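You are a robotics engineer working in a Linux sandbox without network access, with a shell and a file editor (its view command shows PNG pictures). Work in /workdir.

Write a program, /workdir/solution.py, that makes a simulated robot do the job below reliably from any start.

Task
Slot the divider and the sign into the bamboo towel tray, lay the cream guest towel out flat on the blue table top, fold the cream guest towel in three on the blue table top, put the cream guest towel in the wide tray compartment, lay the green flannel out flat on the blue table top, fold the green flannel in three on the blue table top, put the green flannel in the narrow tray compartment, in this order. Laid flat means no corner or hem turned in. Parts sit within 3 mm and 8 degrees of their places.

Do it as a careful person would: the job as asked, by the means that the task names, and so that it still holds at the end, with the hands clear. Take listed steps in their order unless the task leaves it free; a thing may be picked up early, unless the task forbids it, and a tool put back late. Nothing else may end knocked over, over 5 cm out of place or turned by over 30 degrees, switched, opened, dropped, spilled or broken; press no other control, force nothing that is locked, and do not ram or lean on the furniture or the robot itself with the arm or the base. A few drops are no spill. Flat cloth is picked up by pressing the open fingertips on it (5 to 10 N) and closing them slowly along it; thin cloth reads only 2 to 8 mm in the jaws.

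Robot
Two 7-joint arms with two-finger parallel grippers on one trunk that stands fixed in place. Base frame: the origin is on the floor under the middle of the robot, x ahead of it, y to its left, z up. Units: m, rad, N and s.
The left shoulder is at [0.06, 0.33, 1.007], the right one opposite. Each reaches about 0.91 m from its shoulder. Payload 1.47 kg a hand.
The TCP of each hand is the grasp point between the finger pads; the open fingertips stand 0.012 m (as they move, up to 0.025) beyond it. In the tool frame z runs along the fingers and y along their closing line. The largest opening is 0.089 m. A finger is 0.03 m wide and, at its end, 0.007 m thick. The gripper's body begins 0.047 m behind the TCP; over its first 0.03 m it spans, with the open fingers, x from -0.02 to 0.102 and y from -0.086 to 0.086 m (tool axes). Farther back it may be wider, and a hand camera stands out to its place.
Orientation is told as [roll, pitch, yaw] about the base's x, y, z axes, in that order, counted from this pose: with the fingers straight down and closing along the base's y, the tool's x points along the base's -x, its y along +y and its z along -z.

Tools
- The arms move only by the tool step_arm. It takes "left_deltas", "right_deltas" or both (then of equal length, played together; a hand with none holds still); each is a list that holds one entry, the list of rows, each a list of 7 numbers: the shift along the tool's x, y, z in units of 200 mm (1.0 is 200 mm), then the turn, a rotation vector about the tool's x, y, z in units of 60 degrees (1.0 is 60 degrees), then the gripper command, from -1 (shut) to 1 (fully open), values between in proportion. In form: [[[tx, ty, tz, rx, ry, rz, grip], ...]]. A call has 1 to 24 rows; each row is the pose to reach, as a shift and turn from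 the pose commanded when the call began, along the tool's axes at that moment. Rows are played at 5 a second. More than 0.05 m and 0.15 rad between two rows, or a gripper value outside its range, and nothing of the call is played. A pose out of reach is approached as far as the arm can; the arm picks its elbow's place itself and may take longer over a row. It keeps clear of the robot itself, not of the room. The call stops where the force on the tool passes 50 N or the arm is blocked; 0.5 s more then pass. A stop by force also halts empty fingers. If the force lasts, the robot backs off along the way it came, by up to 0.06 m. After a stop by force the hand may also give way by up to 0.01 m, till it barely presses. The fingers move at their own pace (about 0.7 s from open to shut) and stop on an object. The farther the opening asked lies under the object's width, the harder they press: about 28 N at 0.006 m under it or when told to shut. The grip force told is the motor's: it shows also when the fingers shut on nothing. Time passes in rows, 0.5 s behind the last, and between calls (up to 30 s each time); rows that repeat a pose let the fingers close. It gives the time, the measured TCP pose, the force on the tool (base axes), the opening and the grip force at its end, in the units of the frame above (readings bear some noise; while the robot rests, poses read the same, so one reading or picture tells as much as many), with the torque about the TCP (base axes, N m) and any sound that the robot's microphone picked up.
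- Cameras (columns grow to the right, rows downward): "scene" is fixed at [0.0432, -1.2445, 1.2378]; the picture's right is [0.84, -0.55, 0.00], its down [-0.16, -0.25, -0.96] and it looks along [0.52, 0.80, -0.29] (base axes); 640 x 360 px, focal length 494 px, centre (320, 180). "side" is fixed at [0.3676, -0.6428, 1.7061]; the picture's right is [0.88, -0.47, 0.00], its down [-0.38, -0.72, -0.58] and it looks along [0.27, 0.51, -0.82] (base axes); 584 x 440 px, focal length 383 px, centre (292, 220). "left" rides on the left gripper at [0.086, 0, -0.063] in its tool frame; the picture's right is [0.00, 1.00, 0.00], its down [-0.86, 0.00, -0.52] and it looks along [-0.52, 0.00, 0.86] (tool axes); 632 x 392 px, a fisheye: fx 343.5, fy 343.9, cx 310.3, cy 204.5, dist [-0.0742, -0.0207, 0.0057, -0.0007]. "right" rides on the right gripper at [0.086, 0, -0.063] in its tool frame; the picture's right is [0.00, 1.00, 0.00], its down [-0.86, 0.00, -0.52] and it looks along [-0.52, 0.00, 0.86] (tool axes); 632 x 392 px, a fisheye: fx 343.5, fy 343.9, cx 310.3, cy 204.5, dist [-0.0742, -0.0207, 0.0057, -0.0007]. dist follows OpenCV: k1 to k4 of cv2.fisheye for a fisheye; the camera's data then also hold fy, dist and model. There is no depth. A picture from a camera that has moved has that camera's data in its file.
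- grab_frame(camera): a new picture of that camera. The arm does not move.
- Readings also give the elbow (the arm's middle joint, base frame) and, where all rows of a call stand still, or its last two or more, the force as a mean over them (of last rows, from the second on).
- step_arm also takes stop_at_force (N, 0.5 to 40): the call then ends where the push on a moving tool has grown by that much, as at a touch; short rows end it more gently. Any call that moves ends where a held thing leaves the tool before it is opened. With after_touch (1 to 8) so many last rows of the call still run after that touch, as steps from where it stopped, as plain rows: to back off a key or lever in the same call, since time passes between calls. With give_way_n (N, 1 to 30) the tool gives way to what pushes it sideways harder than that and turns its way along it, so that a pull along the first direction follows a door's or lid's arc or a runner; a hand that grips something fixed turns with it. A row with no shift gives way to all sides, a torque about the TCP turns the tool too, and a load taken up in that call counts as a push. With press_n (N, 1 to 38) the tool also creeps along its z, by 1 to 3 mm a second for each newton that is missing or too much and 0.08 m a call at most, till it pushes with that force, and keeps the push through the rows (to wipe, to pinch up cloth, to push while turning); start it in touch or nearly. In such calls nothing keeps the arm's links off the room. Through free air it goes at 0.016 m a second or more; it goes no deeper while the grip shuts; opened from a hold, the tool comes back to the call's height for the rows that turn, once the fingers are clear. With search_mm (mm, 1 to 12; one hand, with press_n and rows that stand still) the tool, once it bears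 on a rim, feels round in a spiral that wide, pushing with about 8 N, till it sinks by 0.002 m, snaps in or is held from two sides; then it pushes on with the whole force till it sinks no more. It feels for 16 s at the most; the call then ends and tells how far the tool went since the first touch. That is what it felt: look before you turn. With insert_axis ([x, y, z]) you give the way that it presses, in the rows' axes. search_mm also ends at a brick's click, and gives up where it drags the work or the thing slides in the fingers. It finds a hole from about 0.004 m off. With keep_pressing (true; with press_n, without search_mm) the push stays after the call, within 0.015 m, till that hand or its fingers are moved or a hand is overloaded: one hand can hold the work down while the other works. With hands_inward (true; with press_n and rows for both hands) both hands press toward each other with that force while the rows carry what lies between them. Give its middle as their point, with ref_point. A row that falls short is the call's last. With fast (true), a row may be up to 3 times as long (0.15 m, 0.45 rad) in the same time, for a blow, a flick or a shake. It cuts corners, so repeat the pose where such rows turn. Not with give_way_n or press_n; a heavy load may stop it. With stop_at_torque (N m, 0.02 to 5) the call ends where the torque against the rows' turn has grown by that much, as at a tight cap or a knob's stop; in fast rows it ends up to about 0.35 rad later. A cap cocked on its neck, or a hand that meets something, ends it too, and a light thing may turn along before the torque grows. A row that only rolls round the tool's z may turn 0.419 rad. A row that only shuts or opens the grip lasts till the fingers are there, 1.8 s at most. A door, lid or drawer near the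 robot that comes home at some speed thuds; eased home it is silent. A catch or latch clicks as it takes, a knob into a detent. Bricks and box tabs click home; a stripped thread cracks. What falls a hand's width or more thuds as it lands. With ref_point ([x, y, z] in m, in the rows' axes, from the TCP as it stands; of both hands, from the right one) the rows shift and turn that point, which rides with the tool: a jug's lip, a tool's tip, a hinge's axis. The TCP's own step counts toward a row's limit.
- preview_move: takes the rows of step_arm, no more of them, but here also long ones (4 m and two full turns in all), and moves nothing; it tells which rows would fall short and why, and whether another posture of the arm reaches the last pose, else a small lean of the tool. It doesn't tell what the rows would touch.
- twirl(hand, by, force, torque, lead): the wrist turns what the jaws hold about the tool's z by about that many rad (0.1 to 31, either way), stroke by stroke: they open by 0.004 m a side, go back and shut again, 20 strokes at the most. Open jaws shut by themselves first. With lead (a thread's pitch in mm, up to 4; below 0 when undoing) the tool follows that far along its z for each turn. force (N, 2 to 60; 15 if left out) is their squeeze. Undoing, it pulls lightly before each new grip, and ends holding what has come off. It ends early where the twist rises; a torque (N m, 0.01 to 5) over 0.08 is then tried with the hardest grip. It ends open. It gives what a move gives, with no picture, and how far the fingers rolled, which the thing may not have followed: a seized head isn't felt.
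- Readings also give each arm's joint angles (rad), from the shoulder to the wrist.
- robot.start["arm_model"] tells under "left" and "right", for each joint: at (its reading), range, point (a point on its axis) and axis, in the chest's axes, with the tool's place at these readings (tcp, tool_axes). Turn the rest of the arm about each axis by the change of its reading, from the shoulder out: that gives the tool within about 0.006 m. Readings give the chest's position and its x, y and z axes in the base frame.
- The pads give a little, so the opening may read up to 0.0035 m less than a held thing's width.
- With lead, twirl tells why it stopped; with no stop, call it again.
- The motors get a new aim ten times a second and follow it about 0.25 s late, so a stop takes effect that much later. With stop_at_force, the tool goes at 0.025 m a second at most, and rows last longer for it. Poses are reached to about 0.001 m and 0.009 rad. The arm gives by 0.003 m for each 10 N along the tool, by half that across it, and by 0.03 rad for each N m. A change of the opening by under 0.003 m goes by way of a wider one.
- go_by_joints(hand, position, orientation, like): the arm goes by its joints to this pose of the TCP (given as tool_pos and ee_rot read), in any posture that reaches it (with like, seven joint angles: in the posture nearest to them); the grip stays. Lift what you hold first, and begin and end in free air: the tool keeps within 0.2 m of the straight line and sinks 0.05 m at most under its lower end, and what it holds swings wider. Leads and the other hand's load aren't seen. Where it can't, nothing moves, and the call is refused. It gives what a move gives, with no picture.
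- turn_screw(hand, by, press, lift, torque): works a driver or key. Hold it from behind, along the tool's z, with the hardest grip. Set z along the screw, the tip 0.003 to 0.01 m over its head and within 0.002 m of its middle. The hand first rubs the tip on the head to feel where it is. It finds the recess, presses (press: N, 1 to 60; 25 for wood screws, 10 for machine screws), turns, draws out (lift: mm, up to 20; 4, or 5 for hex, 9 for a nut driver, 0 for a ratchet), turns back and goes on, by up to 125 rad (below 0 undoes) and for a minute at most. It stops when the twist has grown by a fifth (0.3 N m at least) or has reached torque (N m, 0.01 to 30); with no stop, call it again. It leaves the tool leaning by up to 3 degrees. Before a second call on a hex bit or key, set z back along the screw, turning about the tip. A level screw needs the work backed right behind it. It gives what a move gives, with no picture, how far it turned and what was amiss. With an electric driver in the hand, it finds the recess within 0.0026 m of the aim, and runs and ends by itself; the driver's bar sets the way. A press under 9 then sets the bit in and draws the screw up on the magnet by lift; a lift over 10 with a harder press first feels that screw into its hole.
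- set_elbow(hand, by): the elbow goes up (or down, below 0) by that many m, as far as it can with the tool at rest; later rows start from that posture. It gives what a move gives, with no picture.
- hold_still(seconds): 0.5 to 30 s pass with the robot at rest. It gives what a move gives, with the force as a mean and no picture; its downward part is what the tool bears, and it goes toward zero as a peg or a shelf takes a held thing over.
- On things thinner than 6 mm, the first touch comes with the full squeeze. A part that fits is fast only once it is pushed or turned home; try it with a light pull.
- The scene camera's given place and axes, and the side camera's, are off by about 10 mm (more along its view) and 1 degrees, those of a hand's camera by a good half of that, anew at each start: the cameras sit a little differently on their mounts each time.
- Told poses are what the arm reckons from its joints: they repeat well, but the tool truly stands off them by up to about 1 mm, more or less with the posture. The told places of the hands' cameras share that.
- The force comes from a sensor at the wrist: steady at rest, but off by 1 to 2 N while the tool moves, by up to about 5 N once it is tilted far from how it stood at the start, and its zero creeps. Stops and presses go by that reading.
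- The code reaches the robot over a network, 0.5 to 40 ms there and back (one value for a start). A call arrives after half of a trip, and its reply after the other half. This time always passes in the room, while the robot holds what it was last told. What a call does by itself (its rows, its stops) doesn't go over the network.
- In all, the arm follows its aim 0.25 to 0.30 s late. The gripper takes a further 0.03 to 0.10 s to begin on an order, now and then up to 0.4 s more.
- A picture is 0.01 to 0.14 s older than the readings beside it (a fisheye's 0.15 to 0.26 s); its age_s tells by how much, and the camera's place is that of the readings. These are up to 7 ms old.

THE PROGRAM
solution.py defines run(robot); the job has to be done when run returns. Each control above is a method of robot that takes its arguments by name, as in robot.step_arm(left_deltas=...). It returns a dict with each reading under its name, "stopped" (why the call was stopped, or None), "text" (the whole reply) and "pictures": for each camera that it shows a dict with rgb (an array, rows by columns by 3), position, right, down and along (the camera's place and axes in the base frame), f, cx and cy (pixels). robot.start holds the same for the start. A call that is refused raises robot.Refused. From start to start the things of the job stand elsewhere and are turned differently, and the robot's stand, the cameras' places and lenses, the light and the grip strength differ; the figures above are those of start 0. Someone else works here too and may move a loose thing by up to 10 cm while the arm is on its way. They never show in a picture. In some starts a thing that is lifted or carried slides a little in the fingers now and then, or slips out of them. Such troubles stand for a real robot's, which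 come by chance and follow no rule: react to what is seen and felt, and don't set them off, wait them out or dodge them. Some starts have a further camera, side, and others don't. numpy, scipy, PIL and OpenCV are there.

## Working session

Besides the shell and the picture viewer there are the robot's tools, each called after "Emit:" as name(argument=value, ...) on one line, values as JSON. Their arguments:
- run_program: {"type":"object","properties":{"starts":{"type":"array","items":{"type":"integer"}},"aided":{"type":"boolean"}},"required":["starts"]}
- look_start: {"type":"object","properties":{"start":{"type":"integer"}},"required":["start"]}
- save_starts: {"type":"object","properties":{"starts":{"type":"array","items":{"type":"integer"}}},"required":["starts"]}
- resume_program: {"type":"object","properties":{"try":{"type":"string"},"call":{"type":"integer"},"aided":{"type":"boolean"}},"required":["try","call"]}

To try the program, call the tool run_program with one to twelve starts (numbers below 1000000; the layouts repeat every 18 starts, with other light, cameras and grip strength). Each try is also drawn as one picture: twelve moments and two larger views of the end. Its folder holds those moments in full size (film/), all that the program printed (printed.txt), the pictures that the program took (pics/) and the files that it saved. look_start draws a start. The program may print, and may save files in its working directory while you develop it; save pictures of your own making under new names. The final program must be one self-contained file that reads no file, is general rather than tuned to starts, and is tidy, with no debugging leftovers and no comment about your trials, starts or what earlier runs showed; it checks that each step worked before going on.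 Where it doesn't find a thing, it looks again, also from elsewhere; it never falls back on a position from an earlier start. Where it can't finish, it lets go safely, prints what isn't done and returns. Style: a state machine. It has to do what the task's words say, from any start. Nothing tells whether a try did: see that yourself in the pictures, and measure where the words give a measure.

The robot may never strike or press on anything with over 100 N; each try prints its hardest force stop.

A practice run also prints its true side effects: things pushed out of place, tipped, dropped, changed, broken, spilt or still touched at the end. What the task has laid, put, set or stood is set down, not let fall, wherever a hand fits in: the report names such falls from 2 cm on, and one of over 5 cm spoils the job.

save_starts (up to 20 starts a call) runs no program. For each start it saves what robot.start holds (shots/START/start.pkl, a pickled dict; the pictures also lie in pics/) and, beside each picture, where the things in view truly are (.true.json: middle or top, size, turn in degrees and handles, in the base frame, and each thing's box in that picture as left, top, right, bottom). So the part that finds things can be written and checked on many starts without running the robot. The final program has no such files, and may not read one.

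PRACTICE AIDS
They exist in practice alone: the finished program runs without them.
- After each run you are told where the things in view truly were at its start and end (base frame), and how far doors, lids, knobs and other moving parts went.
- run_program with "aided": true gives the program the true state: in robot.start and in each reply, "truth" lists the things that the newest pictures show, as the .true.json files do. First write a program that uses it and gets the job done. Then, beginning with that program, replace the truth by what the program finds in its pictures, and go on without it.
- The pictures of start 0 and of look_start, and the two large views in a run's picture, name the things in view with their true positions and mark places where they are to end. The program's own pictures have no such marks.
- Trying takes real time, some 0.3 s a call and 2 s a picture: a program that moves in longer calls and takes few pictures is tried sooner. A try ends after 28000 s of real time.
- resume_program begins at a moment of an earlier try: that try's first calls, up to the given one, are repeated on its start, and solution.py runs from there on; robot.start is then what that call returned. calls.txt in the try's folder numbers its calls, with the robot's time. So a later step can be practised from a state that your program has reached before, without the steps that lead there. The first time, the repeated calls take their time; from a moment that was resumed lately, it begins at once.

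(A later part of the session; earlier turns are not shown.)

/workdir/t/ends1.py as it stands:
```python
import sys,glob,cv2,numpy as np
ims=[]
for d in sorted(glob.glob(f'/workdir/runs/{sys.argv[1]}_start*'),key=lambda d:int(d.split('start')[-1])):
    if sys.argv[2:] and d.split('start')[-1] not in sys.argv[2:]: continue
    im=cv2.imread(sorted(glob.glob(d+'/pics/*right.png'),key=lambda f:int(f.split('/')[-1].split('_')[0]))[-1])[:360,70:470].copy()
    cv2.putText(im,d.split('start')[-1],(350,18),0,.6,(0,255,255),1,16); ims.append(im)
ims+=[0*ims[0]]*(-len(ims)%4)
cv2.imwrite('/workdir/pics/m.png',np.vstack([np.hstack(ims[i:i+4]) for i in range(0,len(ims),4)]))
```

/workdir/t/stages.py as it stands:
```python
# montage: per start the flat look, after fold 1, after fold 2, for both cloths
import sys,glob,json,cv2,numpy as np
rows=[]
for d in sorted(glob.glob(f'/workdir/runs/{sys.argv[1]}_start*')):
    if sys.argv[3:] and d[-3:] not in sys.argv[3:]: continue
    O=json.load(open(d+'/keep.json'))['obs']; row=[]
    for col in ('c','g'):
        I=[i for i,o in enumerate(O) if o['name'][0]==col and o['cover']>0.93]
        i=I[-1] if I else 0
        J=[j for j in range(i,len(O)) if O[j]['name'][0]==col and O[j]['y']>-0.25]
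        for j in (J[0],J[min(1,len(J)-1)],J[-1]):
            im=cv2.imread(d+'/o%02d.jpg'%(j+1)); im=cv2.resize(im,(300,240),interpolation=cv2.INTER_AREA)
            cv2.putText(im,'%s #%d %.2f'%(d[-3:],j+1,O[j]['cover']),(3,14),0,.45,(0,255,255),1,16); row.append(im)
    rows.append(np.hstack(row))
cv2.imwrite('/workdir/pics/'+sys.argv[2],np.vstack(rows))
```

View /workdir/pics/s1.png

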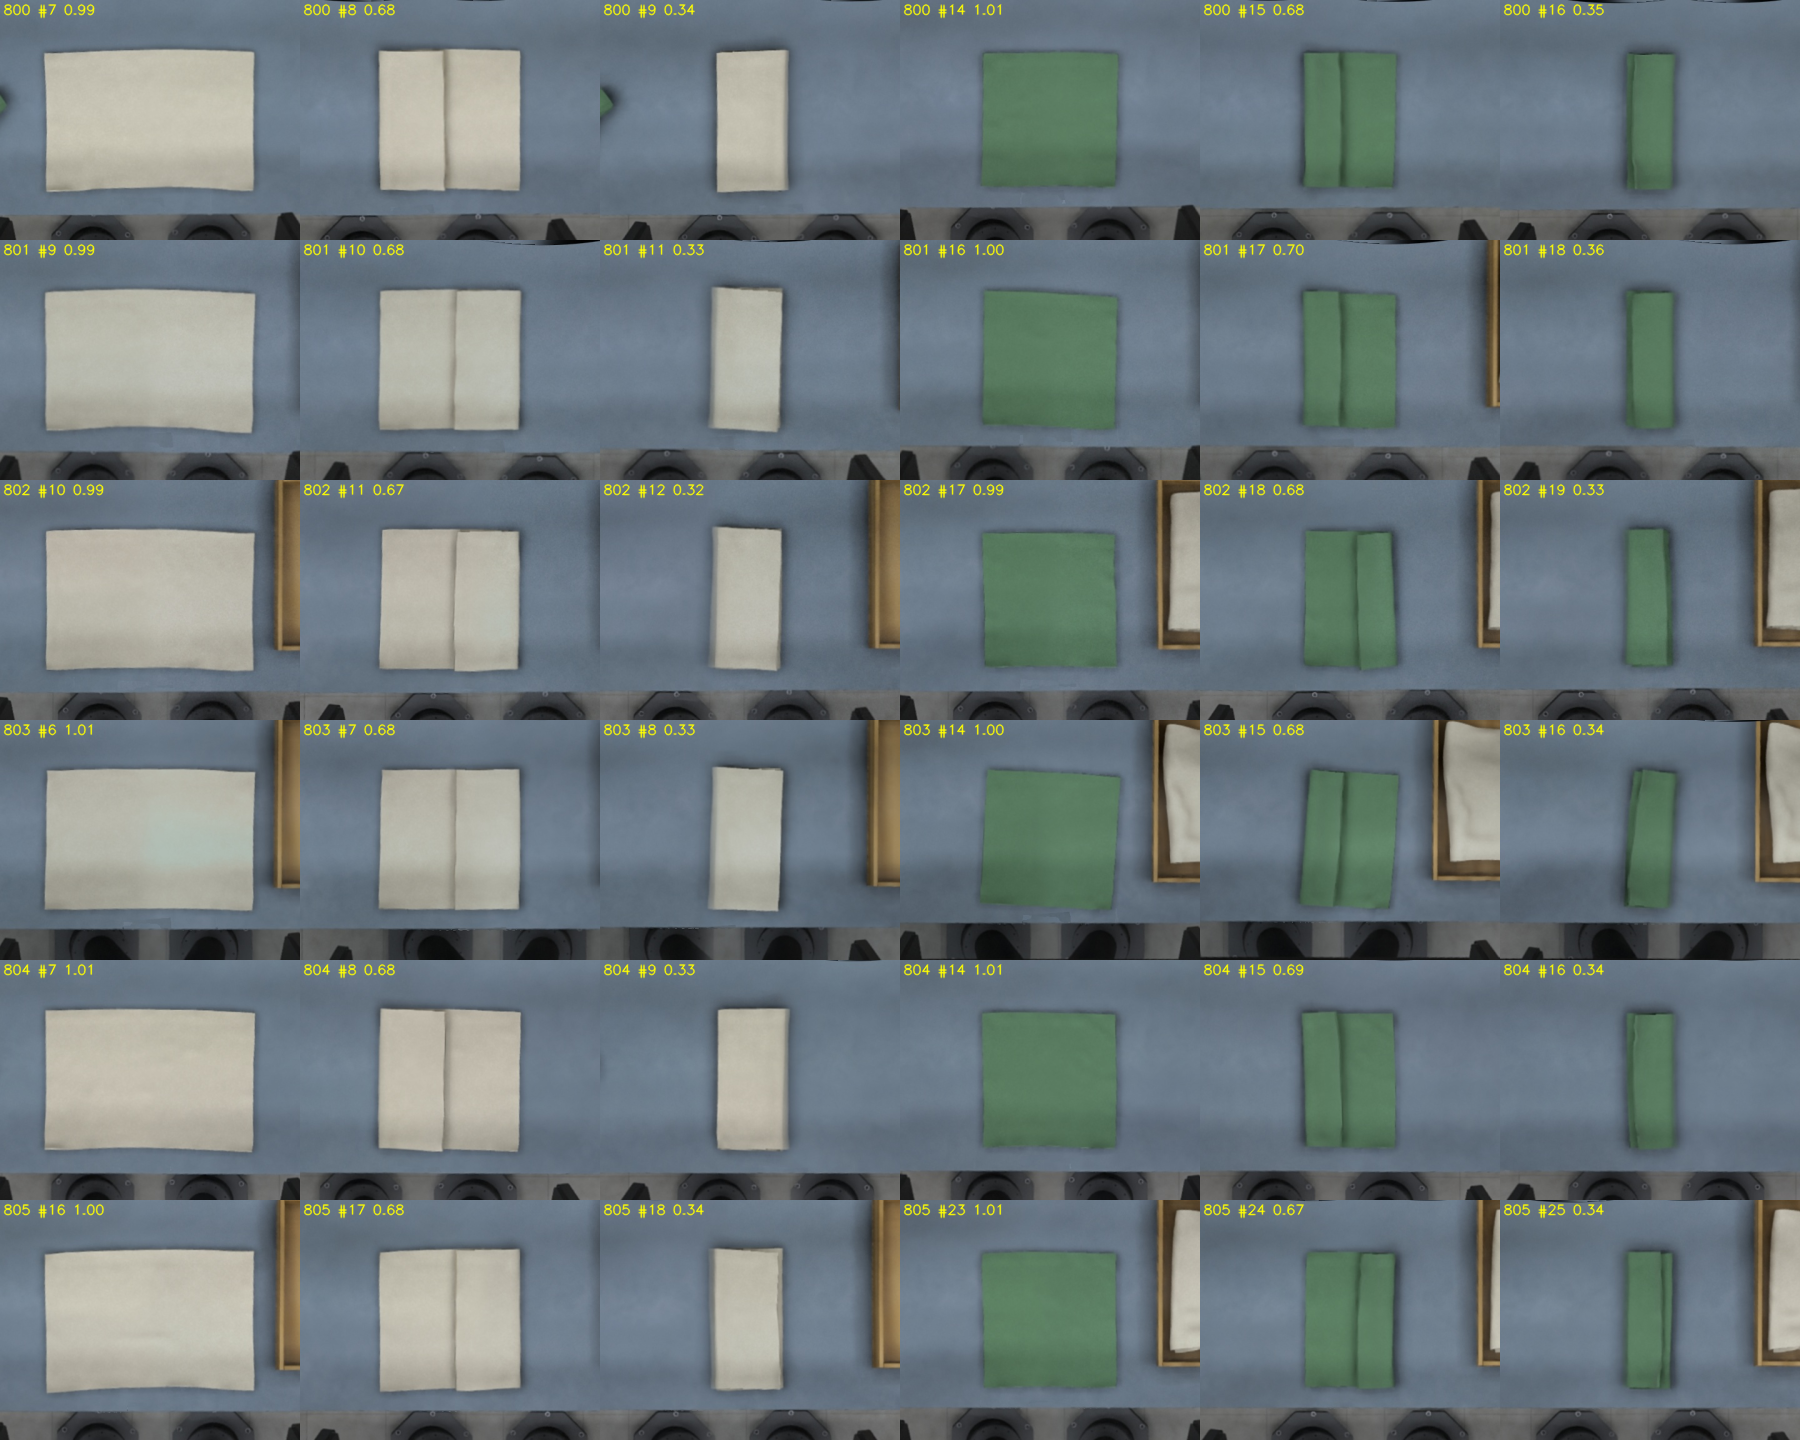

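View /workdir/pics/s2.png

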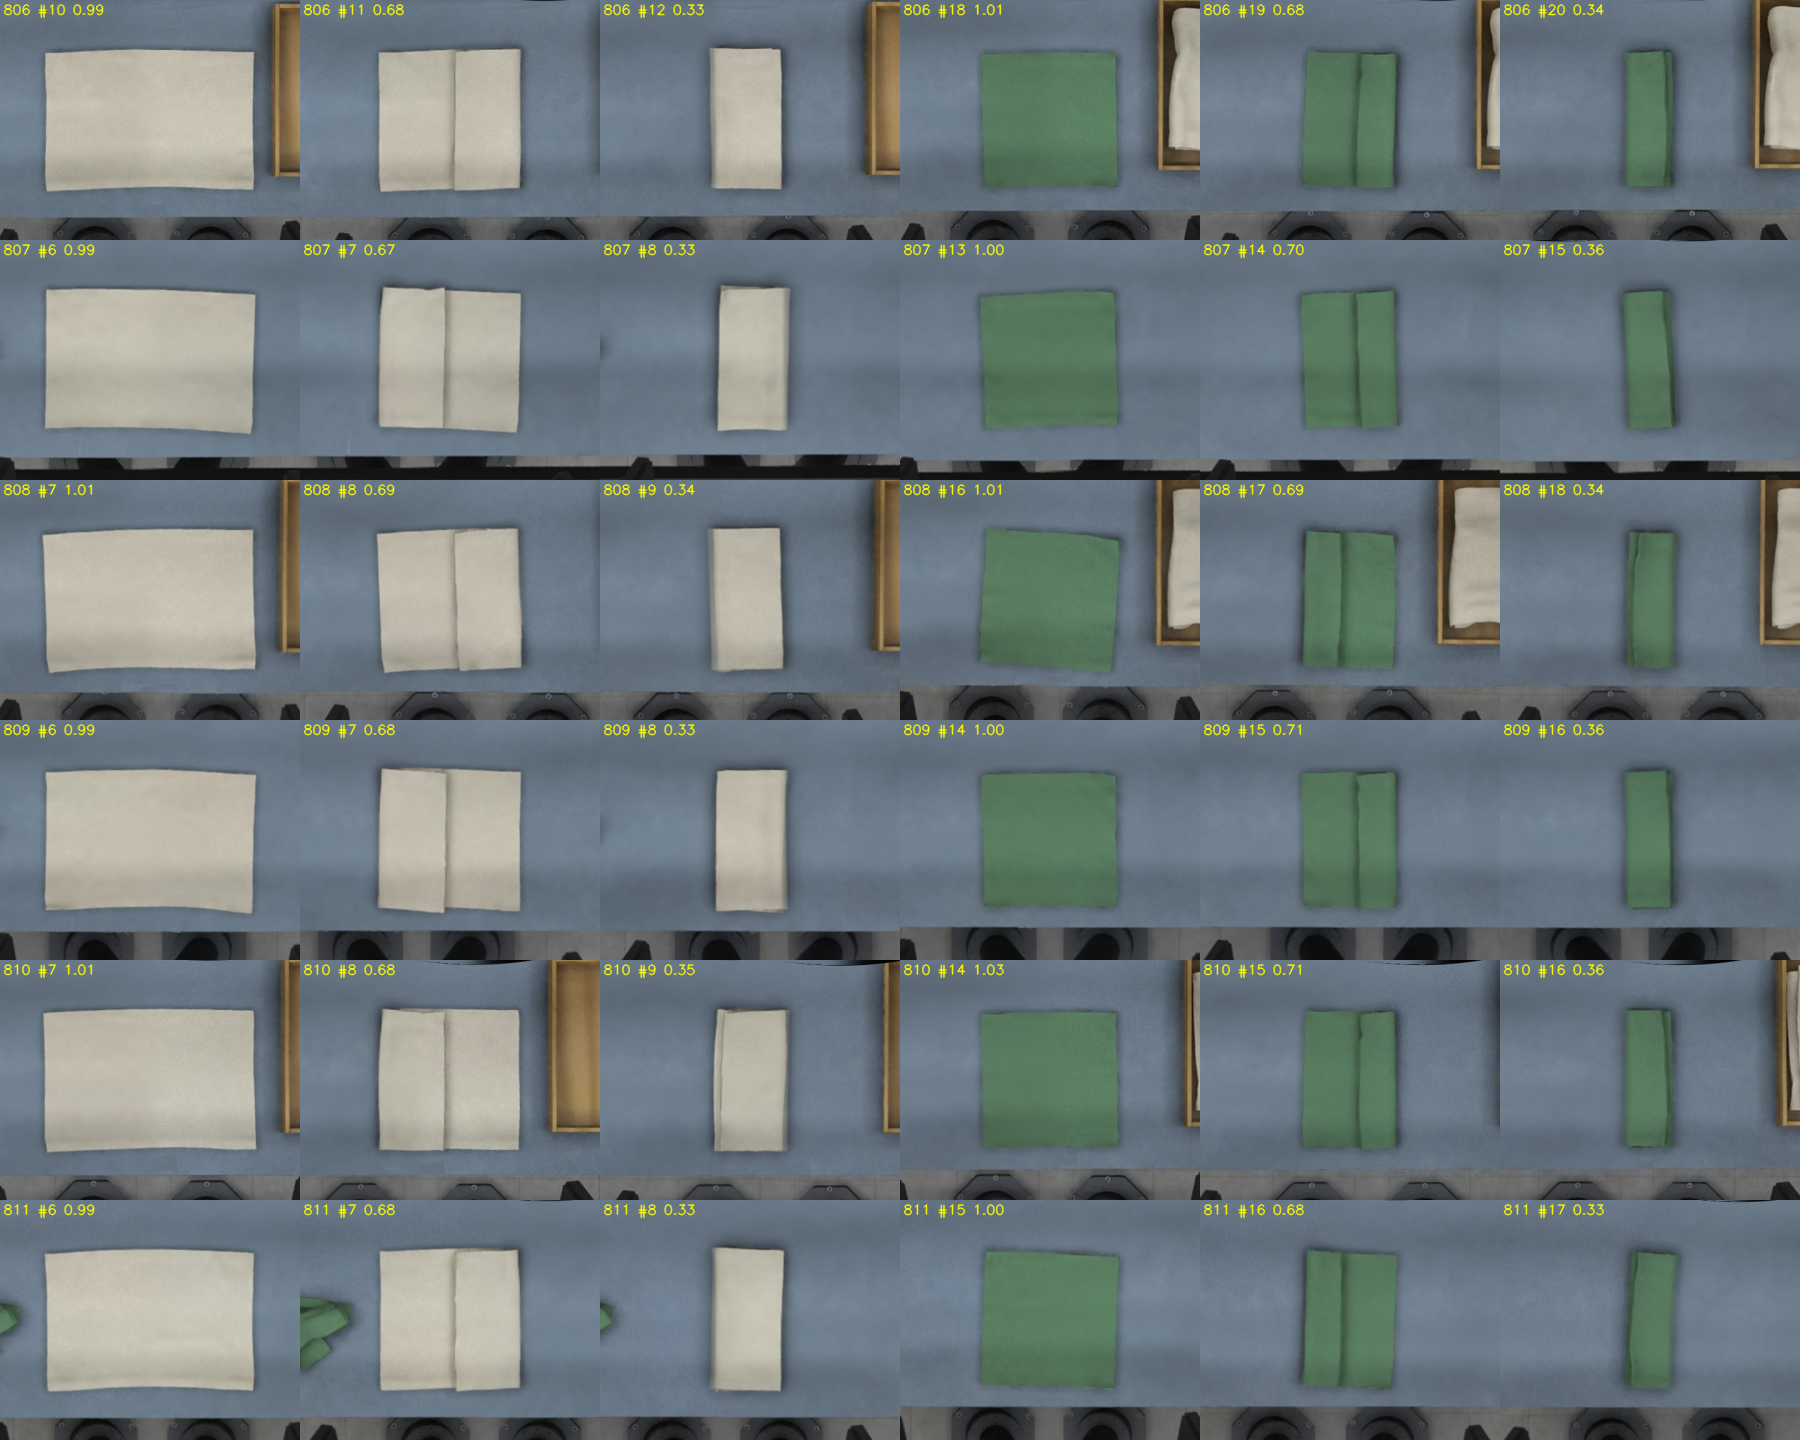

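Emit:
run_program(starts=[812,813,814,815,816,817,818,819,820,821,822,823])

```text
start 812: the program ran to its end; ended at 537 s after 343 calls; force stops 0; side effects: none; picture: runs/045_start812/film.png
truly, at the start (base frame, m): dark divider middle [0.622, -0.264, 0.762], turned -95.0 degrees; towel sign middle [0.704, -0.109, 0.78], turned -114.0 degrees; cream guest towel middle [0.738, 0.156, 0.765], its own corners [[0.75, 0.234, 0.744], [0.672, 0.166, 0.743], [0.679, 0.034, 0.743], [0.744, 0.229, 0.791]], 22% lying open; blue table top top [0.72, -0.3, 0.74], turned -90.0 degrees; wide tray compartment top [0.615, -0.608, 0.746], turned -90.0 degrees; green flannel middle [0.527, 0.107, 0.761], its own corners [[0.569, 0.084, 0.743], [0.513, 0.009, 0.748], [0.443, 0.038, 0.747], [0.613, 0.141, 0.748]], 30% lying open; narrow tray compartment top [0.615, -0.769, 0.746], turned -90.0 degrees
truly, at the end (base frame, m): dark divider middle [0.608, -0.701, 0.768], turned -90.0 degrees; towel sign middle [0.79, -0.62, 0.786], turned -91.0 degrees; cream guest towel middle [0.606, -0.614, 0.756], its own corners [[0.471, -0.67, 0.769], [0.745, -0.662, 0.755], [0.746, -0.535, 0.764], [0.47, -0.55, 0.761]], 34% lying open; blue table top top [0.72, -0.3, 0.74], turned -90.0 degrees; wide tray compartment top [0.609, -0.607, 0.746], turned -90.0 degrees; green flannel middle [0.608, -0.77, 0.757], its own corners [[0.739, -0.719, 0.751], [0.739, -0.795, 0.755], [0.482, -0.799, 0.753], [0.48, -0.729, 0.759]], 36% lying open; narrow tray compartment top [0.608, -0.768, 0.746], turned -90.0 degrees; bamboo towel tray middle [0.623, -0.675, 0.76], turned -90.0 degrees
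DRAG_OUT: a pinch missed the green flannel
DRAG_OUT: a pinch missed the green flannel

start 813: the program ran to its end; ended at 489 s after 320 calls; force stops 0; side effects: none; picture: runs/045_start813/film.png
truly, at the start (base frame, m): dark divider middle [0.661, 0.114, 0.762], turned -123.0 degrees; towel sign middle [0.711, 0.328, 0.78], turned -129.0 degrees; cream guest towel middle [0.676, 0.612, 0.765], its own corners [[0.664, 0.687, 0.743], [0.606, 0.601, 0.743], [0.663, 0.467, 0.743], [0.655, 0.691, 0.793]], 23% lying open; blue table top top [0.67, 0.15, 0.74], turned -90.0 degrees; wide tray compartment top [0.565, -0.158, 0.746], turned -90.0 degrees; green flannel middle [0.455, 0.505, 0.762], its own corners [[0.492, 0.482, 0.744], [0.429, 0.413, 0.745], [0.365, 0.444, 0.746], [0.548, 0.532, 0.755]], 30% lying open; narrow tray compartment top [0.565, -0.319, 0.746], turned -90.0 degrees; bamboo towel tray middle [0.579, -0.225, 0.76], turned -90.0 degrees
truly, at the end (base frame, m): dark divider middle [0.561, -0.25, 0.768], turned 90.0 degrees; towel sign middle [0.743, -0.17, 0.786], turned -91.0 degrees; cream guest towel middle [0.568, -0.151, 0.76], its own corners [[0.69, -0.233, 0.754], [0.43, -0.213, 0.758], [0.433, -0.093, 0.771], [0.688, -0.14, 0.771]], 32% lying open; blue table top top [0.67, 0.15, 0.74], turned -90.0 degrees; wide tray compartment top [0.562, -0.157, 0.746], turned -90.0 degrees; green flannel middle [0.565, -0.316, 0.758], its own corners [[0.435, -0.369, 0.76], [0.438, -0.294, 0.756], [0.688, -0.297, 0.77], [0.697, -0.347, 0.753]], 35% lying open; narrow tray compartment top [0.561, -0.318, 0.746], turned -90.0 degrees; bamboo towel tray middle [0.575, -0.224, 0.76], turned -90.0 degrees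; towel tray leaflet middle [0.914, 0.095, 0.873], turned -90.0 degrees

start 814: the program ran to its end; ended at 554 s after 352 calls; force stops 0; side effects: none; picture: runs/045_start814/film.png
truly, at the start (base frame, m): dark divider middle [0.664, 0.041, 0.762], turned -34.0 degrees; towel sign middle [0.774, 0.266, 0.78], turned -98.0 degrees; cream guest towel middle [0.758, 0.444, 0.764], its own corners [[0.755, 0.529, 0.743], [0.694, 0.444, 0.743], [0.72, 0.303, 0.743], [0.751, 0.519, 0.801]], 23% lying open; blue table top top [0.72, 0.0, 0.74], turned -90.0 degrees; wide tray compartment top [0.615, -0.308, 0.746], turned -90.0 degrees; green flannel middle [0.528, 0.38, 0.762], its own corners [[0.571, 0.373, 0.744], [0.543, 0.286, 0.744], [0.474, 0.288, 0.747], [0.6, 0.448, 0.751]], 28% lying open; narrow tray compartment top [0.615, -0.469, 0.746], turned -90.0 degrees; bamboo towel tray middle [0.629, -0.375, 0.76], turned -90.0 degrees
truly, at the end (base frame, m): dark divider middle [0.609, -0.401, 0.768], turned -90.0 degrees; towel sign middle [0.791, -0.322, 0.786], turned -90.0 degrees; cream guest towel middle [0.607, -0.307, 0.757], its own corners [[0.475, -0.261, 0.771], [0.745, -0.255, 0.755], [0.748, -0.381, 0.768], [0.473, -0.368, 0.767]], 33% lying open; blue table top top [0.72, 0.0, 0.74], turned -90.0 degrees; wide tray compartment top [0.609, -0.308, 0.746], turned -90.0 degrees; green flannel middle [0.611, -0.475, 0.756], its own corners [[0.482, -0.509, 0.755], [0.481, -0.444, 0.767], [0.748, -0.443, 0.77], [0.748, -0.501, 0.758]], 36% lying open; narrow tray compartment top [0.609, -0.469, 0.746], turned -90.0 degrees; bamboo towel tray middle [0.623, -0.376, 0.76], turned -90.0 degrees

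start 815: the program ran to its end; ended at 552 s after 360 calls; force stops 0; side effects: none; picture: runs/045_start815/film.png
truly, at the start (base frame, m): dark divider middle [0.642, -0.082, 0.762], turned 113.0 degrees; towel sign middle [0.76, 0.096, 0.78], turned -70.0 degrees; cream guest towel middle [0.715, 0.302, 0.763], its own corners [[0.718, 0.383, 0.743], [0.647, 0.305, 0.743], [0.66, 0.165, 0.743], [0.717, 0.385, 0.78]], 23% lying open; blue table top top [0.72, -0.1, 0.74], turned -90.0 degrees; wide tray compartment top [0.615, -0.408, 0.746], turned -90.0 degrees; green flannel middle [0.517, 0.293, 0.761], its own corners [[0.564, 0.287, 0.744], [0.537, 0.199, 0.743], [0.465, 0.202, 0.747], [0.583, 0.358, 0.751]], 30% lying open; narrow tray compartment top [0.615, -0.569, 0.746], turned -90.0 degrees
truly, at the end (base frame, m): dark divider middle [0.61, -0.501, 0.768], turned 90.0 degrees; towel sign middle [0.791, -0.421, 0.786], turned -90.0 degrees; cream guest towel middle [0.609, -0.405, 0.755], its own corners [[0.749, -0.479, 0.767], [0.473, -0.471, 0.763], [0.474, -0.341, 0.757], [0.748, -0.35, 0.756]], 35% lying open; blue table top top [0.72, -0.1, 0.74], turned -90.0 degrees; wide tray compartment top [0.61, -0.408, 0.746], turned -90.0 degrees; green flannel middle [0.605, -0.564, 0.756], its own corners [[0.473, -0.609, 0.76], [0.734, -0.602, 0.766], [0.738, -0.523, 0.762], [0.476, -0.547, 0.756]], 36% lying open; narrow tray compartment top [0.61, -0.569, 0.746], turned -90.0 degrees; bamboo towel tray middle [0.624, -0.476, 0.76], turned -90.0 degrees; towel tray leaflet middle [0.958, -0.096, 0.873], turned -90.0 degrees

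start 816: the program ran to its end; ended at 439 s after 293 calls; force stops 0; side effects: none; picture: runs/045_start816/film.png
truly, at the start (base frame, m): dark divider middle [0.493, -0.42, 0.762], turned -51.0 degrees; towel sign middle [0.571, -0.18, 0.78], turned -72.0 degrees; cream guest towel middle [0.571, 0.1, 0.763], its own corners [[0.569, 0.171, 0.743], [0.505, 0.091, 0.743], [0.546, -0.045, 0.743], [0.555, 0.177, 0.788]], 23% lying open; blue table top top [0.57, -0.35, 0.74], turned -90.0 degrees; wide tray compartment top [0.465, -0.658, 0.746], turned -90.0 degrees; green flannel middle [0.384, -0.011, 0.761], its own corners [[0.426, -0.021, 0.744], [0.391, -0.108, 0.744], [0.322, -0.093, 0.747], [0.463, 0.048, 0.752]], 29% lying open; narrow tray compartment top [0.465, -0.819, 0.746], turned -90.0 degrees; bamboo towel tray middle [0.479, -0.725, 0.76], turned -90.0 degrees; towel tray leaflet middle [0.789, -0.423, 0.873], turned -88.0 degrees
truly, at the end (base frame, m): dark divider middle [0.459, -0.752, 0.768], turned -90.0 degrees; towel sign middle [0.64, -0.672, 0.786], turned -91.0 degrees; cream guest towel middle [0.447, -0.663, 0.756], its own corners [[0.578, -0.728, 0.757], [0.304, -0.709, 0.755], [0.311, -0.594, 0.764], [0.586, -0.599, 0.764]], 34% lying open; blue table top top [0.57, -0.35, 0.74], turned -90.0 degrees; wide tray compartment top [0.46, -0.658, 0.746], turned -90.0 degrees; green flannel middle [0.462, -0.82, 0.755], its own corners [[0.602, -0.79, 0.772], [0.336, -0.777, 0.766], [0.332, -0.853, 0.756], [0.595, -0.852, 0.755]], 36% lying open; narrow tray compartment top [0.459, -0.819, 0.746], turned -90.0 degrees; bamboo towel tray middle [0.473, -0.726, 0.76], turned -90.0 degrees; towel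 tray leaflet middle [0.789, -0.423, 0.873], turned -88.0 degrees

start 817: the program ran to its end; ended at 530 s after 338 calls; force stops 0; side effects: none; picture: runs/045_start817/film.png
truly, at the start (base frame, m): dark divider middle [0.531, -0.156, 0.762], turned 56.0 degrees; towel sign middle [0.55, 0.047, 0.78], turned -78.0 degrees; cream guest towel middle [0.591, 0.301, 0.764], its own corners [[0.583, 0.375, 0.743], [0.522, 0.29, 0.743], [0.571, 0.156, 0.743], [0.57, 0.379, 0.794]], 23% lying open; blue table top top [0.57, -0.15, 0.74], turned -90.0 degrees; wide tray compartment top [0.465, -0.458, 0.746], turned -90.0 degrees; green flannel middle [0.364, 0.265, 0.761], its own corners [[0.408, 0.265, 0.744], [0.39, 0.174, 0.743], [0.323, 0.17, 0.747], [0.426, 0.34, 0.751]], 29% lying open; narrow tray compartment top [0.465, -0.619, 0.746], turned -90.0 degrees; bamboo towel tray middle [0.479, -0.525, 0.76], turned -90.0 degrees
truly, at the end (base frame, m): dark divider middle [0.461, -0.551, 0.768], turned 90.0 degrees; towel sign middle [0.642, -0.47, 0.786], turned -90.0 degrees; cream guest towel middle [0.465, -0.457, 0.759], its own corners [[0.332, -0.531, 0.756], [0.593, -0.528, 0.749], [0.597, -0.406, 0.763], [0.334, -0.432, 0.765]], 32% lying open; blue table top top [0.57, -0.15, 0.74], turned -90.0 degrees; wide tray compartment top [0.461, -0.457, 0.746], turned -90.0 degrees; green flannel middle [0.465, -0.623, 0.755], its own corners [[0.595, -0.666, 0.756], [0.604, -0.59, 0.76], [0.34, -0.575, 0.766], [0.332, -0.645, 0.756]], 36% lying open; narrow tray compartment top [0.461, -0.618, 0.746], turned -90.0 degrees; bamboo towel tray middle [0.475, -0.525, 0.76], turned -90.0 degrees; towel tray leaflet middle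 [0.81, -0.131, 0.873], turned -89.0 degrees

start 818: the program ran to its end; ended at 544 s after 348 calls; force stops 0; side effects: none; picture: runs/045_start818/film.png
truly, at the start (base frame, m): dark divider middle [0.734, -0.227, 0.762], turned 144.0 degrees; towel sign middle [0.8, 0.011, 0.78], turned -72.0 degrees; cream guest towel middle [0.755, 0.244, 0.763], its own corners [[0.761, 0.328, 0.743], [0.688, 0.252, 0.743], [0.706, 0.107, 0.743], [0.764, 0.324, 0.788]], 23% lying open; blue table top top [0.72, -0.2, 0.74], turned -90.0 degrees; wide tray compartment top [0.615, -0.508, 0.746], turned -90.0 degrees; green flannel middle [0.526, 0.2, 0.762], its own corners [[0.565, 0.203, 0.743], [0.561, 0.104, 0.75], [0.495, 0.1, 0.748], [0.568, 0.295, 0.751]], 32% lying open; narrow tray compartment top [0.615, -0.669, 0.746], turned -90.0 degrees; bamboo towel tray middle [0.629, -0.575, 0.76], turned -90.0 degrees
truly, at the end (base frame, m): dark divider middle [0.61, -0.602, 0.768], turned 90.0 degrees; towel sign middle [0.792, -0.522, 0.786], turned -91.0 degrees; cream guest towel middle [0.616, -0.516, 0.758], its own corners [[0.739, -0.564, 0.77], [0.472, -0.566, 0.757], [0.477, -0.443, 0.761], [0.752, -0.447, 0.762]], 34% lying open; blue table top top [0.72, -0.2, 0.74], turned -90.0 degrees; wide tray compartment top [0.611, -0.509, 0.746], turned -90.0 degrees; green flannel middle [0.616, -0.66, 0.758], its own corners [[0.484, -0.703, 0.757], [0.741, -0.693, 0.75], [0.747, -0.629, 0.776], [0.486, -0.644, 0.756]], 34% lying open; narrow tray compartment top [0.61, -0.67, 0.746], turned -90.0 degrees; bamboo towel tray middle [0.624, -0.576, 0.76], turned -90.0 degrees; towel tray leaflet middle [0.956, -0.303, 0.873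], turned -88.0 degrees
SLOT_IN: stopped in row 22 (right hand): the held thing left the tool; the commanded pose is now the measured one

start 819: the program ran to its end; ended at 541 s after 340 calls; force stops 0; side effects: none; picture: runs/045_start819/film.png
truly, at the start (base frame, m): dark divider middle [0.6, -0.108, 0.762], turned -104.0 degrees; towel sign middle [0.647, 0.072, 0.78], turned -100.0 degrees; cream guest towel middle [0.77, 0.352, 0.763], its own corners [[0.769, 0.432, 0.743], [0.7, 0.353, 0.743], [0.719, 0.216, 0.743], [0.77, 0.436, 0.786]], 23% lying open; blue table top top [0.72, -0.1, 0.74], turned -90.0 degrees; wide tray compartment top [0.615, -0.408, 0.746], turned -90.0 degrees; green flannel middle [0.53, 0.282, 0.763], its own corners [[0.569, 0.263, 0.747], [0.509, 0.189, 0.745], [0.453, 0.213, 0.746], [0.622, 0.321, 0.754]], 29% lying open; narrow tray compartment top [0.615, -0.569, 0.746], turned -90.0 degrees; bamboo towel tray middle [0.629, -0.475, 0.76], turned -90.0 degrees
truly, at the end (base frame, m): dark divider middle [0.611, -0.501, 0.768], turned -90.0 degrees; towel sign middle [0.792, -0.42, 0.786], turned -90.0 degrees; cream guest towel middle [0.611, -0.407, 0.755], its own corners [[0.753, -0.481, 0.762], [0.474, -0.469, 0.761], [0.478, -0.34, 0.762], [0.747, -0.357, 0.76]], 34% lying open; blue table top top [0.72, -0.1, 0.74], turned -90.0 degrees; wide tray compartment top [0.611, -0.407, 0.746], turned -90.0 degrees; green flannel middle [0.614, -0.57, 0.755], its own corners [[0.482, -0.601, 0.758], [0.487, -0.525, 0.764], [0.753, -0.535, 0.769], [0.746, -0.602, 0.757]], 36% lying open; narrow tray compartment top [0.611, -0.568, 0.746], turned -90.0 degrees; bamboo towel tray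 middle [0.625, -0.475, 0.76], turned -90.0 degrees; towel tray leaflet middle [0.959, -0.1, 0.873], turned -90.0 degrees

start 820: the program ran to its end; ended at 521 s after 341 calls; force stops 0; side effects: none; picture: runs/045_start820/film.png
truly, at the start (base frame, m): dark divider middle [0.767, 0.015, 0.762], turned 172.0 degrees; towel sign middle [0.66, 0.179, 0.78], turned -103.0 degrees; cream guest towel middle [0.745, 0.445, 0.764], its own corners [[0.743, 0.52, 0.743], [0.678, 0.439, 0.743], [0.71, 0.304, 0.743], [0.736, 0.524, 0.795]], 22% lying open; blue table top top [0.72, 0.0, 0.74], turned -90.0 degrees; wide tray compartment top [0.615, -0.308, 0.746], turned -90.0 degrees; green flannel middle [0.53, 0.342, 0.763], its own corners [[0.571, 0.337, 0.746], [0.542, 0.247, 0.746], [0.487, 0.25, 0.746], [0.605, 0.404, 0.754]], 28% lying open; narrow tray compartment top [0.615, -0.469, 0.746], turned -90.0 degrees
truly, at the end (base frame, m): dark divider middle [0.611, -0.401, 0.768], turned -90.0 degrees; towel sign middle [0.792, -0.32, 0.786], turned -91.0 degrees; cream guest towel middle [0.61, -0.303, 0.755], its own corners [[0.754, -0.376, 0.758], [0.476, -0.37, 0.762], [0.475, -0.241, 0.765], [0.745, -0.249, 0.757]], 34% lying open; blue table top top [0.72, 0.0, 0.74], turned -90.0 degrees; wide tray compartment top [0.611, -0.307, 0.746], turned -90.0 degrees; green flannel middle [0.61, -0.466, 0.755], its own corners [[0.486, -0.502, 0.76], [0.742, -0.493, 0.757], [0.746, -0.423, 0.764], [0.484, -0.426, 0.765]], 36% lying open; narrow tray compartment top [0.611, -0.468, 0.746], turned -90.0 degrees; bamboo towel tray middle [0.625, -0.375, 0.76], turned -90.0 degrees

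start 821: the program ran to its end; ended at 525 s after 343 calls; force stops 0; side effects: none; picture: runs/045_start821/film.png
truly, at the start (base frame, m): dark divider middle [0.552, -0.02, 0.762], turned 20.0 degrees; towel sign middle [0.574, 0.202, 0.78], turned -59.0 degrees; cream guest towel middle [0.615, 0.402, 0.763], its own corners [[0.618, 0.483, 0.743], [0.547, 0.405, 0.743], [0.56, 0.265, 0.743], [0.617, 0.485, 0.78]], 23% lying open; blue table top top [0.62, 0.0, 0.74], turned -90.0 degrees; wide tray compartment top [0.515, -0.308, 0.746], turned -90.0 degrees; green flannel middle [0.407, 0.434, 0.763], its own corners [[0.451, 0.443, 0.746], [0.446, 0.347, 0.746], [0.384, 0.33, 0.746], [0.453, 0.518, 0.752]], 30% lying open; narrow tray compartment top [0.515, -0.469, 0.746], turned -90.0 degrees; bamboo towel tray middle [0.529, -0.375, 0.76], turned -90.0 degrees; towel tray leaflet middle [0.829, 0.05, 0.873], turned -98.0 degrees
truly, at the end (base frame, m): dark divider middle [0.511, -0.401, 0.768], turned -90.0 degrees; towel sign middle [0.692, -0.32, 0.786], turned -90.0 degrees; cream guest towel middle [0.507, -0.308, 0.755], its own corners [[0.643, -0.384, 0.764], [0.368, -0.368, 0.764], [0.372, -0.245, 0.754], [0.647, -0.256, 0.757]], 34% lying open; blue table top top [0.62, 0.0, 0.74], turned -90.0 degrees; wide tray compartment top [0.511, -0.308, 0.746], turned -90.0 degrees; green flannel middle [0.515, -0.468, 0.758], its own corners [[0.384, -0.436, 0.753], [0.384, -0.499, 0.766], [0.644, -0.516, 0.771], [0.643, -0.449, 0.764]], 34% lying open; narrow tray compartment top [0.511, -0.469, 0.746], turned -90.0 degrees; bamboo towel tray middle [0.525, -0.375, 0.76], turned -90.0 degrees; towel tray leaflet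 middle [0.829, 0.05, 0.873], turned -98.0 degrees
SLOT_IN: stopped in row 24 (right hand): the held thing left the tool; the commanded pose is now the measured one
SLOT_IN: stopped in row 24 (right hand): the held thing left the tool; the commanded pose is now the measured one

start 822: the program ran to its end; ended at 539 s after 345 calls; force stops 0; side effects: none; picture: runs/045_start822/film.png
truly, at the start (base frame, m): dark divider middle [0.613, -0.244, 0.762], turned -145.0 degrees; towel sign middle [0.69, 0.005, 0.78], turned -105.0 degrees; cream guest towel middle [0.665, 0.202, 0.763], its own corners [[0.668, 0.283, 0.743], [0.597, 0.205, 0.743], [0.61, 0.065, 0.743], [0.667, 0.285, 0.78]], 23% lying open; blue table top top [0.67, -0.2, 0.74], turned -90.0 degrees; wide tray compartment top [0.565, -0.508, 0.746], turned -90.0 degrees; green flannel middle [0.487, 0.152, 0.763], its own corners [[0.524, 0.133, 0.745], [0.467, 0.056, 0.748], [0.415, 0.081, 0.747], [0.577, 0.188, 0.757]], 28% lying open; narrow tray compartment top [0.565, -0.669, 0.746], turned -90.0 degrees; bamboo towel tray middle [0.579, -0.575, 0.76], turned -90.0 degrees; towel tray leaflet middle [0.901, -0.291, 0.873], turned -93.0 degrees
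truly, at the end (base frame, m): dark divider middle [0.56, -0.601, 0.768], turned 90.0 degrees; towel sign middle [0.741, -0.52, 0.786], turned -90.0 degrees; cream guest towel middle [0.557, -0.51, 0.756], its own corners [[0.428, -0.571, 0.757], [0.695, -0.556, 0.756], [0.705, -0.44, 0.763], [0.429, -0.447, 0.769]], 34% lying open; blue table top top [0.67, -0.2, 0.74], turned -90.0 degrees; wide tray compartment top [0.56, -0.507, 0.746], turned -90.0 degrees; green flannel middle [0.564, -0.674, 0.755], its own corners [[0.701, -0.717, 0.768], [0.435, -0.705, 0.764], [0.434, -0.635, 0.761], [0.699, -0.649, 0.755]], 35% lying open; narrow tray compartment top [0.56, -0.668, 0.746], turned -90.0 degrees; bamboo towel tray middle [0.574, -0.575, 0.76], turned -90.0 degrees; towel tray leaflet middle [0.901, -0.291, 0.873], turned -93.0 degrees
SPREAD: a pinch missed the cream guest towel

start 823: the program ran to its end; ended at 444 s after 292 calls; force stops 0; side effects: none; picture: runs/045_start823/film.png
truly, at the start (base frame, m): dark divider middle [0.659, -0.044, 0.762], turned -152.0 degrees; towel sign middle [0.699, 0.207, 0.78], turned -65.0 degrees; cream guest towel middle [0.734, 0.464, 0.762], its own corners [[0.739, 0.556, 0.75], [0.667, 0.474, 0.743], [0.679, 0.326, 0.743], [0.739, 0.546, 0.79]], 24% lying open; blue table top top [0.72, 0.0, 0.74], turned -90.0 degrees; wide tray compartment top [0.615, -0.308, 0.746], turned -90.0 degrees; green flannel middle [0.511, 0.313, 0.762], its own corners [[0.547, 0.307, 0.743], [0.51, 0.22, 0.746], [0.457, 0.223, 0.747], [0.586, 0.388, 0.745]], 26% lying open; narrow tray compartment top [0.615, -0.469, 0.746], turned -90.0 degrees
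truly, at the end (base frame, m): dark divider middle [0.614, -0.401, 0.768], turned 90.0 degrees; towel sign middle [0.794, -0.321, 0.786], turned -91.0 degrees; cream guest towel middle [0.61, -0.308, 0.756], its own corners [[0.746, -0.384, 0.769], [0.473, -0.367, 0.766], [0.482, -0.244, 0.761], [0.748, -0.259, 0.756]], 33% lying open; blue table top top [0.72, 0.0, 0.74], turned -90.0 degrees; wide tray compartment top [0.613, -0.308, 0.746], turned -90.0 degrees; green flannel middle [0.616, -0.467, 0.755], its own corners [[0.752, -0.509, 0.773], [0.75, -0.44, 0.758], [0.486, -0.429, 0.761], [0.487, -0.501, 0.771]], 35% lying open; narrow tray compartment top [0.613, -0.469, 0.746], turned -90.0 degrees; bamboo towel tray middle [0.627, -0.376, 0.76], turned -90.0 degrees; towel tray leaflet middle [0.916, 0.05, 0.873], turned -83.0 degrees
```

```bash
cd /workdir && python3 t/clean.py 045 2>&1 | tail -14 && python3 t/ends1.py 045; python3 t/stages.py 045 s1.png 812 813 814 815 816 817; python3 t/stages.py 045 s2.png 818 819 820 821 822 823
```

```text
812 g1:.27 g2:.32 c3:.22 c4:.36 c5:.43 c6:.87 c7:1.00 c8:.68 c9:.32 C10:.31 g11:.32 g12:.34 g13:.33 g14:.53 g15:1.00 g16:.69 g17:.34 C18:.34 C19:.33
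813 g1:.27 g2:.27 c3:.22 c4:.35 c5:.63 c6:.98 c7:.68 c8:.68 c9:.34 C10:.31 g11:.27 g12:.52 g13:1.01 g14:.71 g15:.34 G16:.30 C17:.33
814 c1:.22 g2:.26 g3:.29 c4:.22 c5:.43 c6:.82 c7:.92 c8:.99 c9:.67 c10:.32 C11:.30 g12:.29 g13:.46 g14:.65 g15:.79 g16:.99 g17:.67 g18:.33 G19:.29 C20:.30
815 g1:.29 g2:.30 c3:.23 c4:.44 c5:.87 c6:1.00 c7:.69 c8:.33 C9:.33 g10:.30 g11:.56 g12:.67 g13:.95 g14:.95 g15:.95 g16:1.01 g17:.70 g18:.36 G19:.28 C20:.34
816 g1:.27 g2:.30 c3:.22 c4:.34 c5:.56 c6:1.00 c7:.68 c8:.35 C9:.33 g10:.30 g11:.60 g12:1.00 g13:.70 g14:.36 C15:.33 C16:.33
817 g1:.27 g2:.24 c3:.22 c4:.43 c5:.71 c6:.89 c7:.99 c8:.68 c9:.34 C10:.31 g11:.24 g12:.45 g13:1.00 g14:1.00 g15:.70 g16:.36 G17:.29 C18:.30
818 g1:.31 g2:.34 c3:.22 c4:.43 c5:.85 c6:.99 c7:.67 c8:.32 C9:.32 g10:.34 g11:.55 g12:.65 g13:.83 g14:1.00 g15:.69 g16:.35 C17:.33 C18:.32
819 g1:.27 g2:.32 c3:.22 c4:.41 c5:.78 c6:.96 c7:.99 c8:.99 c9:1.00 c10:.68 c11:.33 C12:.33 g13:.32 g14:.56 g15:.88 g16:1.01 g17:.71 g18:.35 G19:.31 C20:.34
820 g1:.26 g2:.27 c3:.22 c4:.38 c5:.90 c6:.99 c7:.68 c8:.33 C9:.34 g10:.27 g11:.45 g12:.69 g13:1.00 g14:.71 g15:.36 G16:.33 C17:.35
821 g1:.28 g2:.28 c3:.22 c4:.42 c5:.91 c6:1.00 c7:.69 c8:.33 C9:.32 g10:.28 g11:.49 g12:.88 g13:1.00 g14:.69 g15:.34 G16:.31 C17:.32
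822 g1:.26 g2:.28 c3:.22 c4:.39 c5:.40 c6:.63 c7:.86 c8:.99 c9:.68 c10:.33 C11:.31 g12:.28 g13:.50 g14:.60 g15:1.00 g16:.68 g17:.34 C18:.34 C19:.32
823 g1:.25 g2:.25 c3:.23 c4:.34 c5:.99 c6:.67 c7:.34 C8:.32 g9:.25 g10:.70 g11:.99 g12:.69 g13:.35 G14:.31 C15:.33
```

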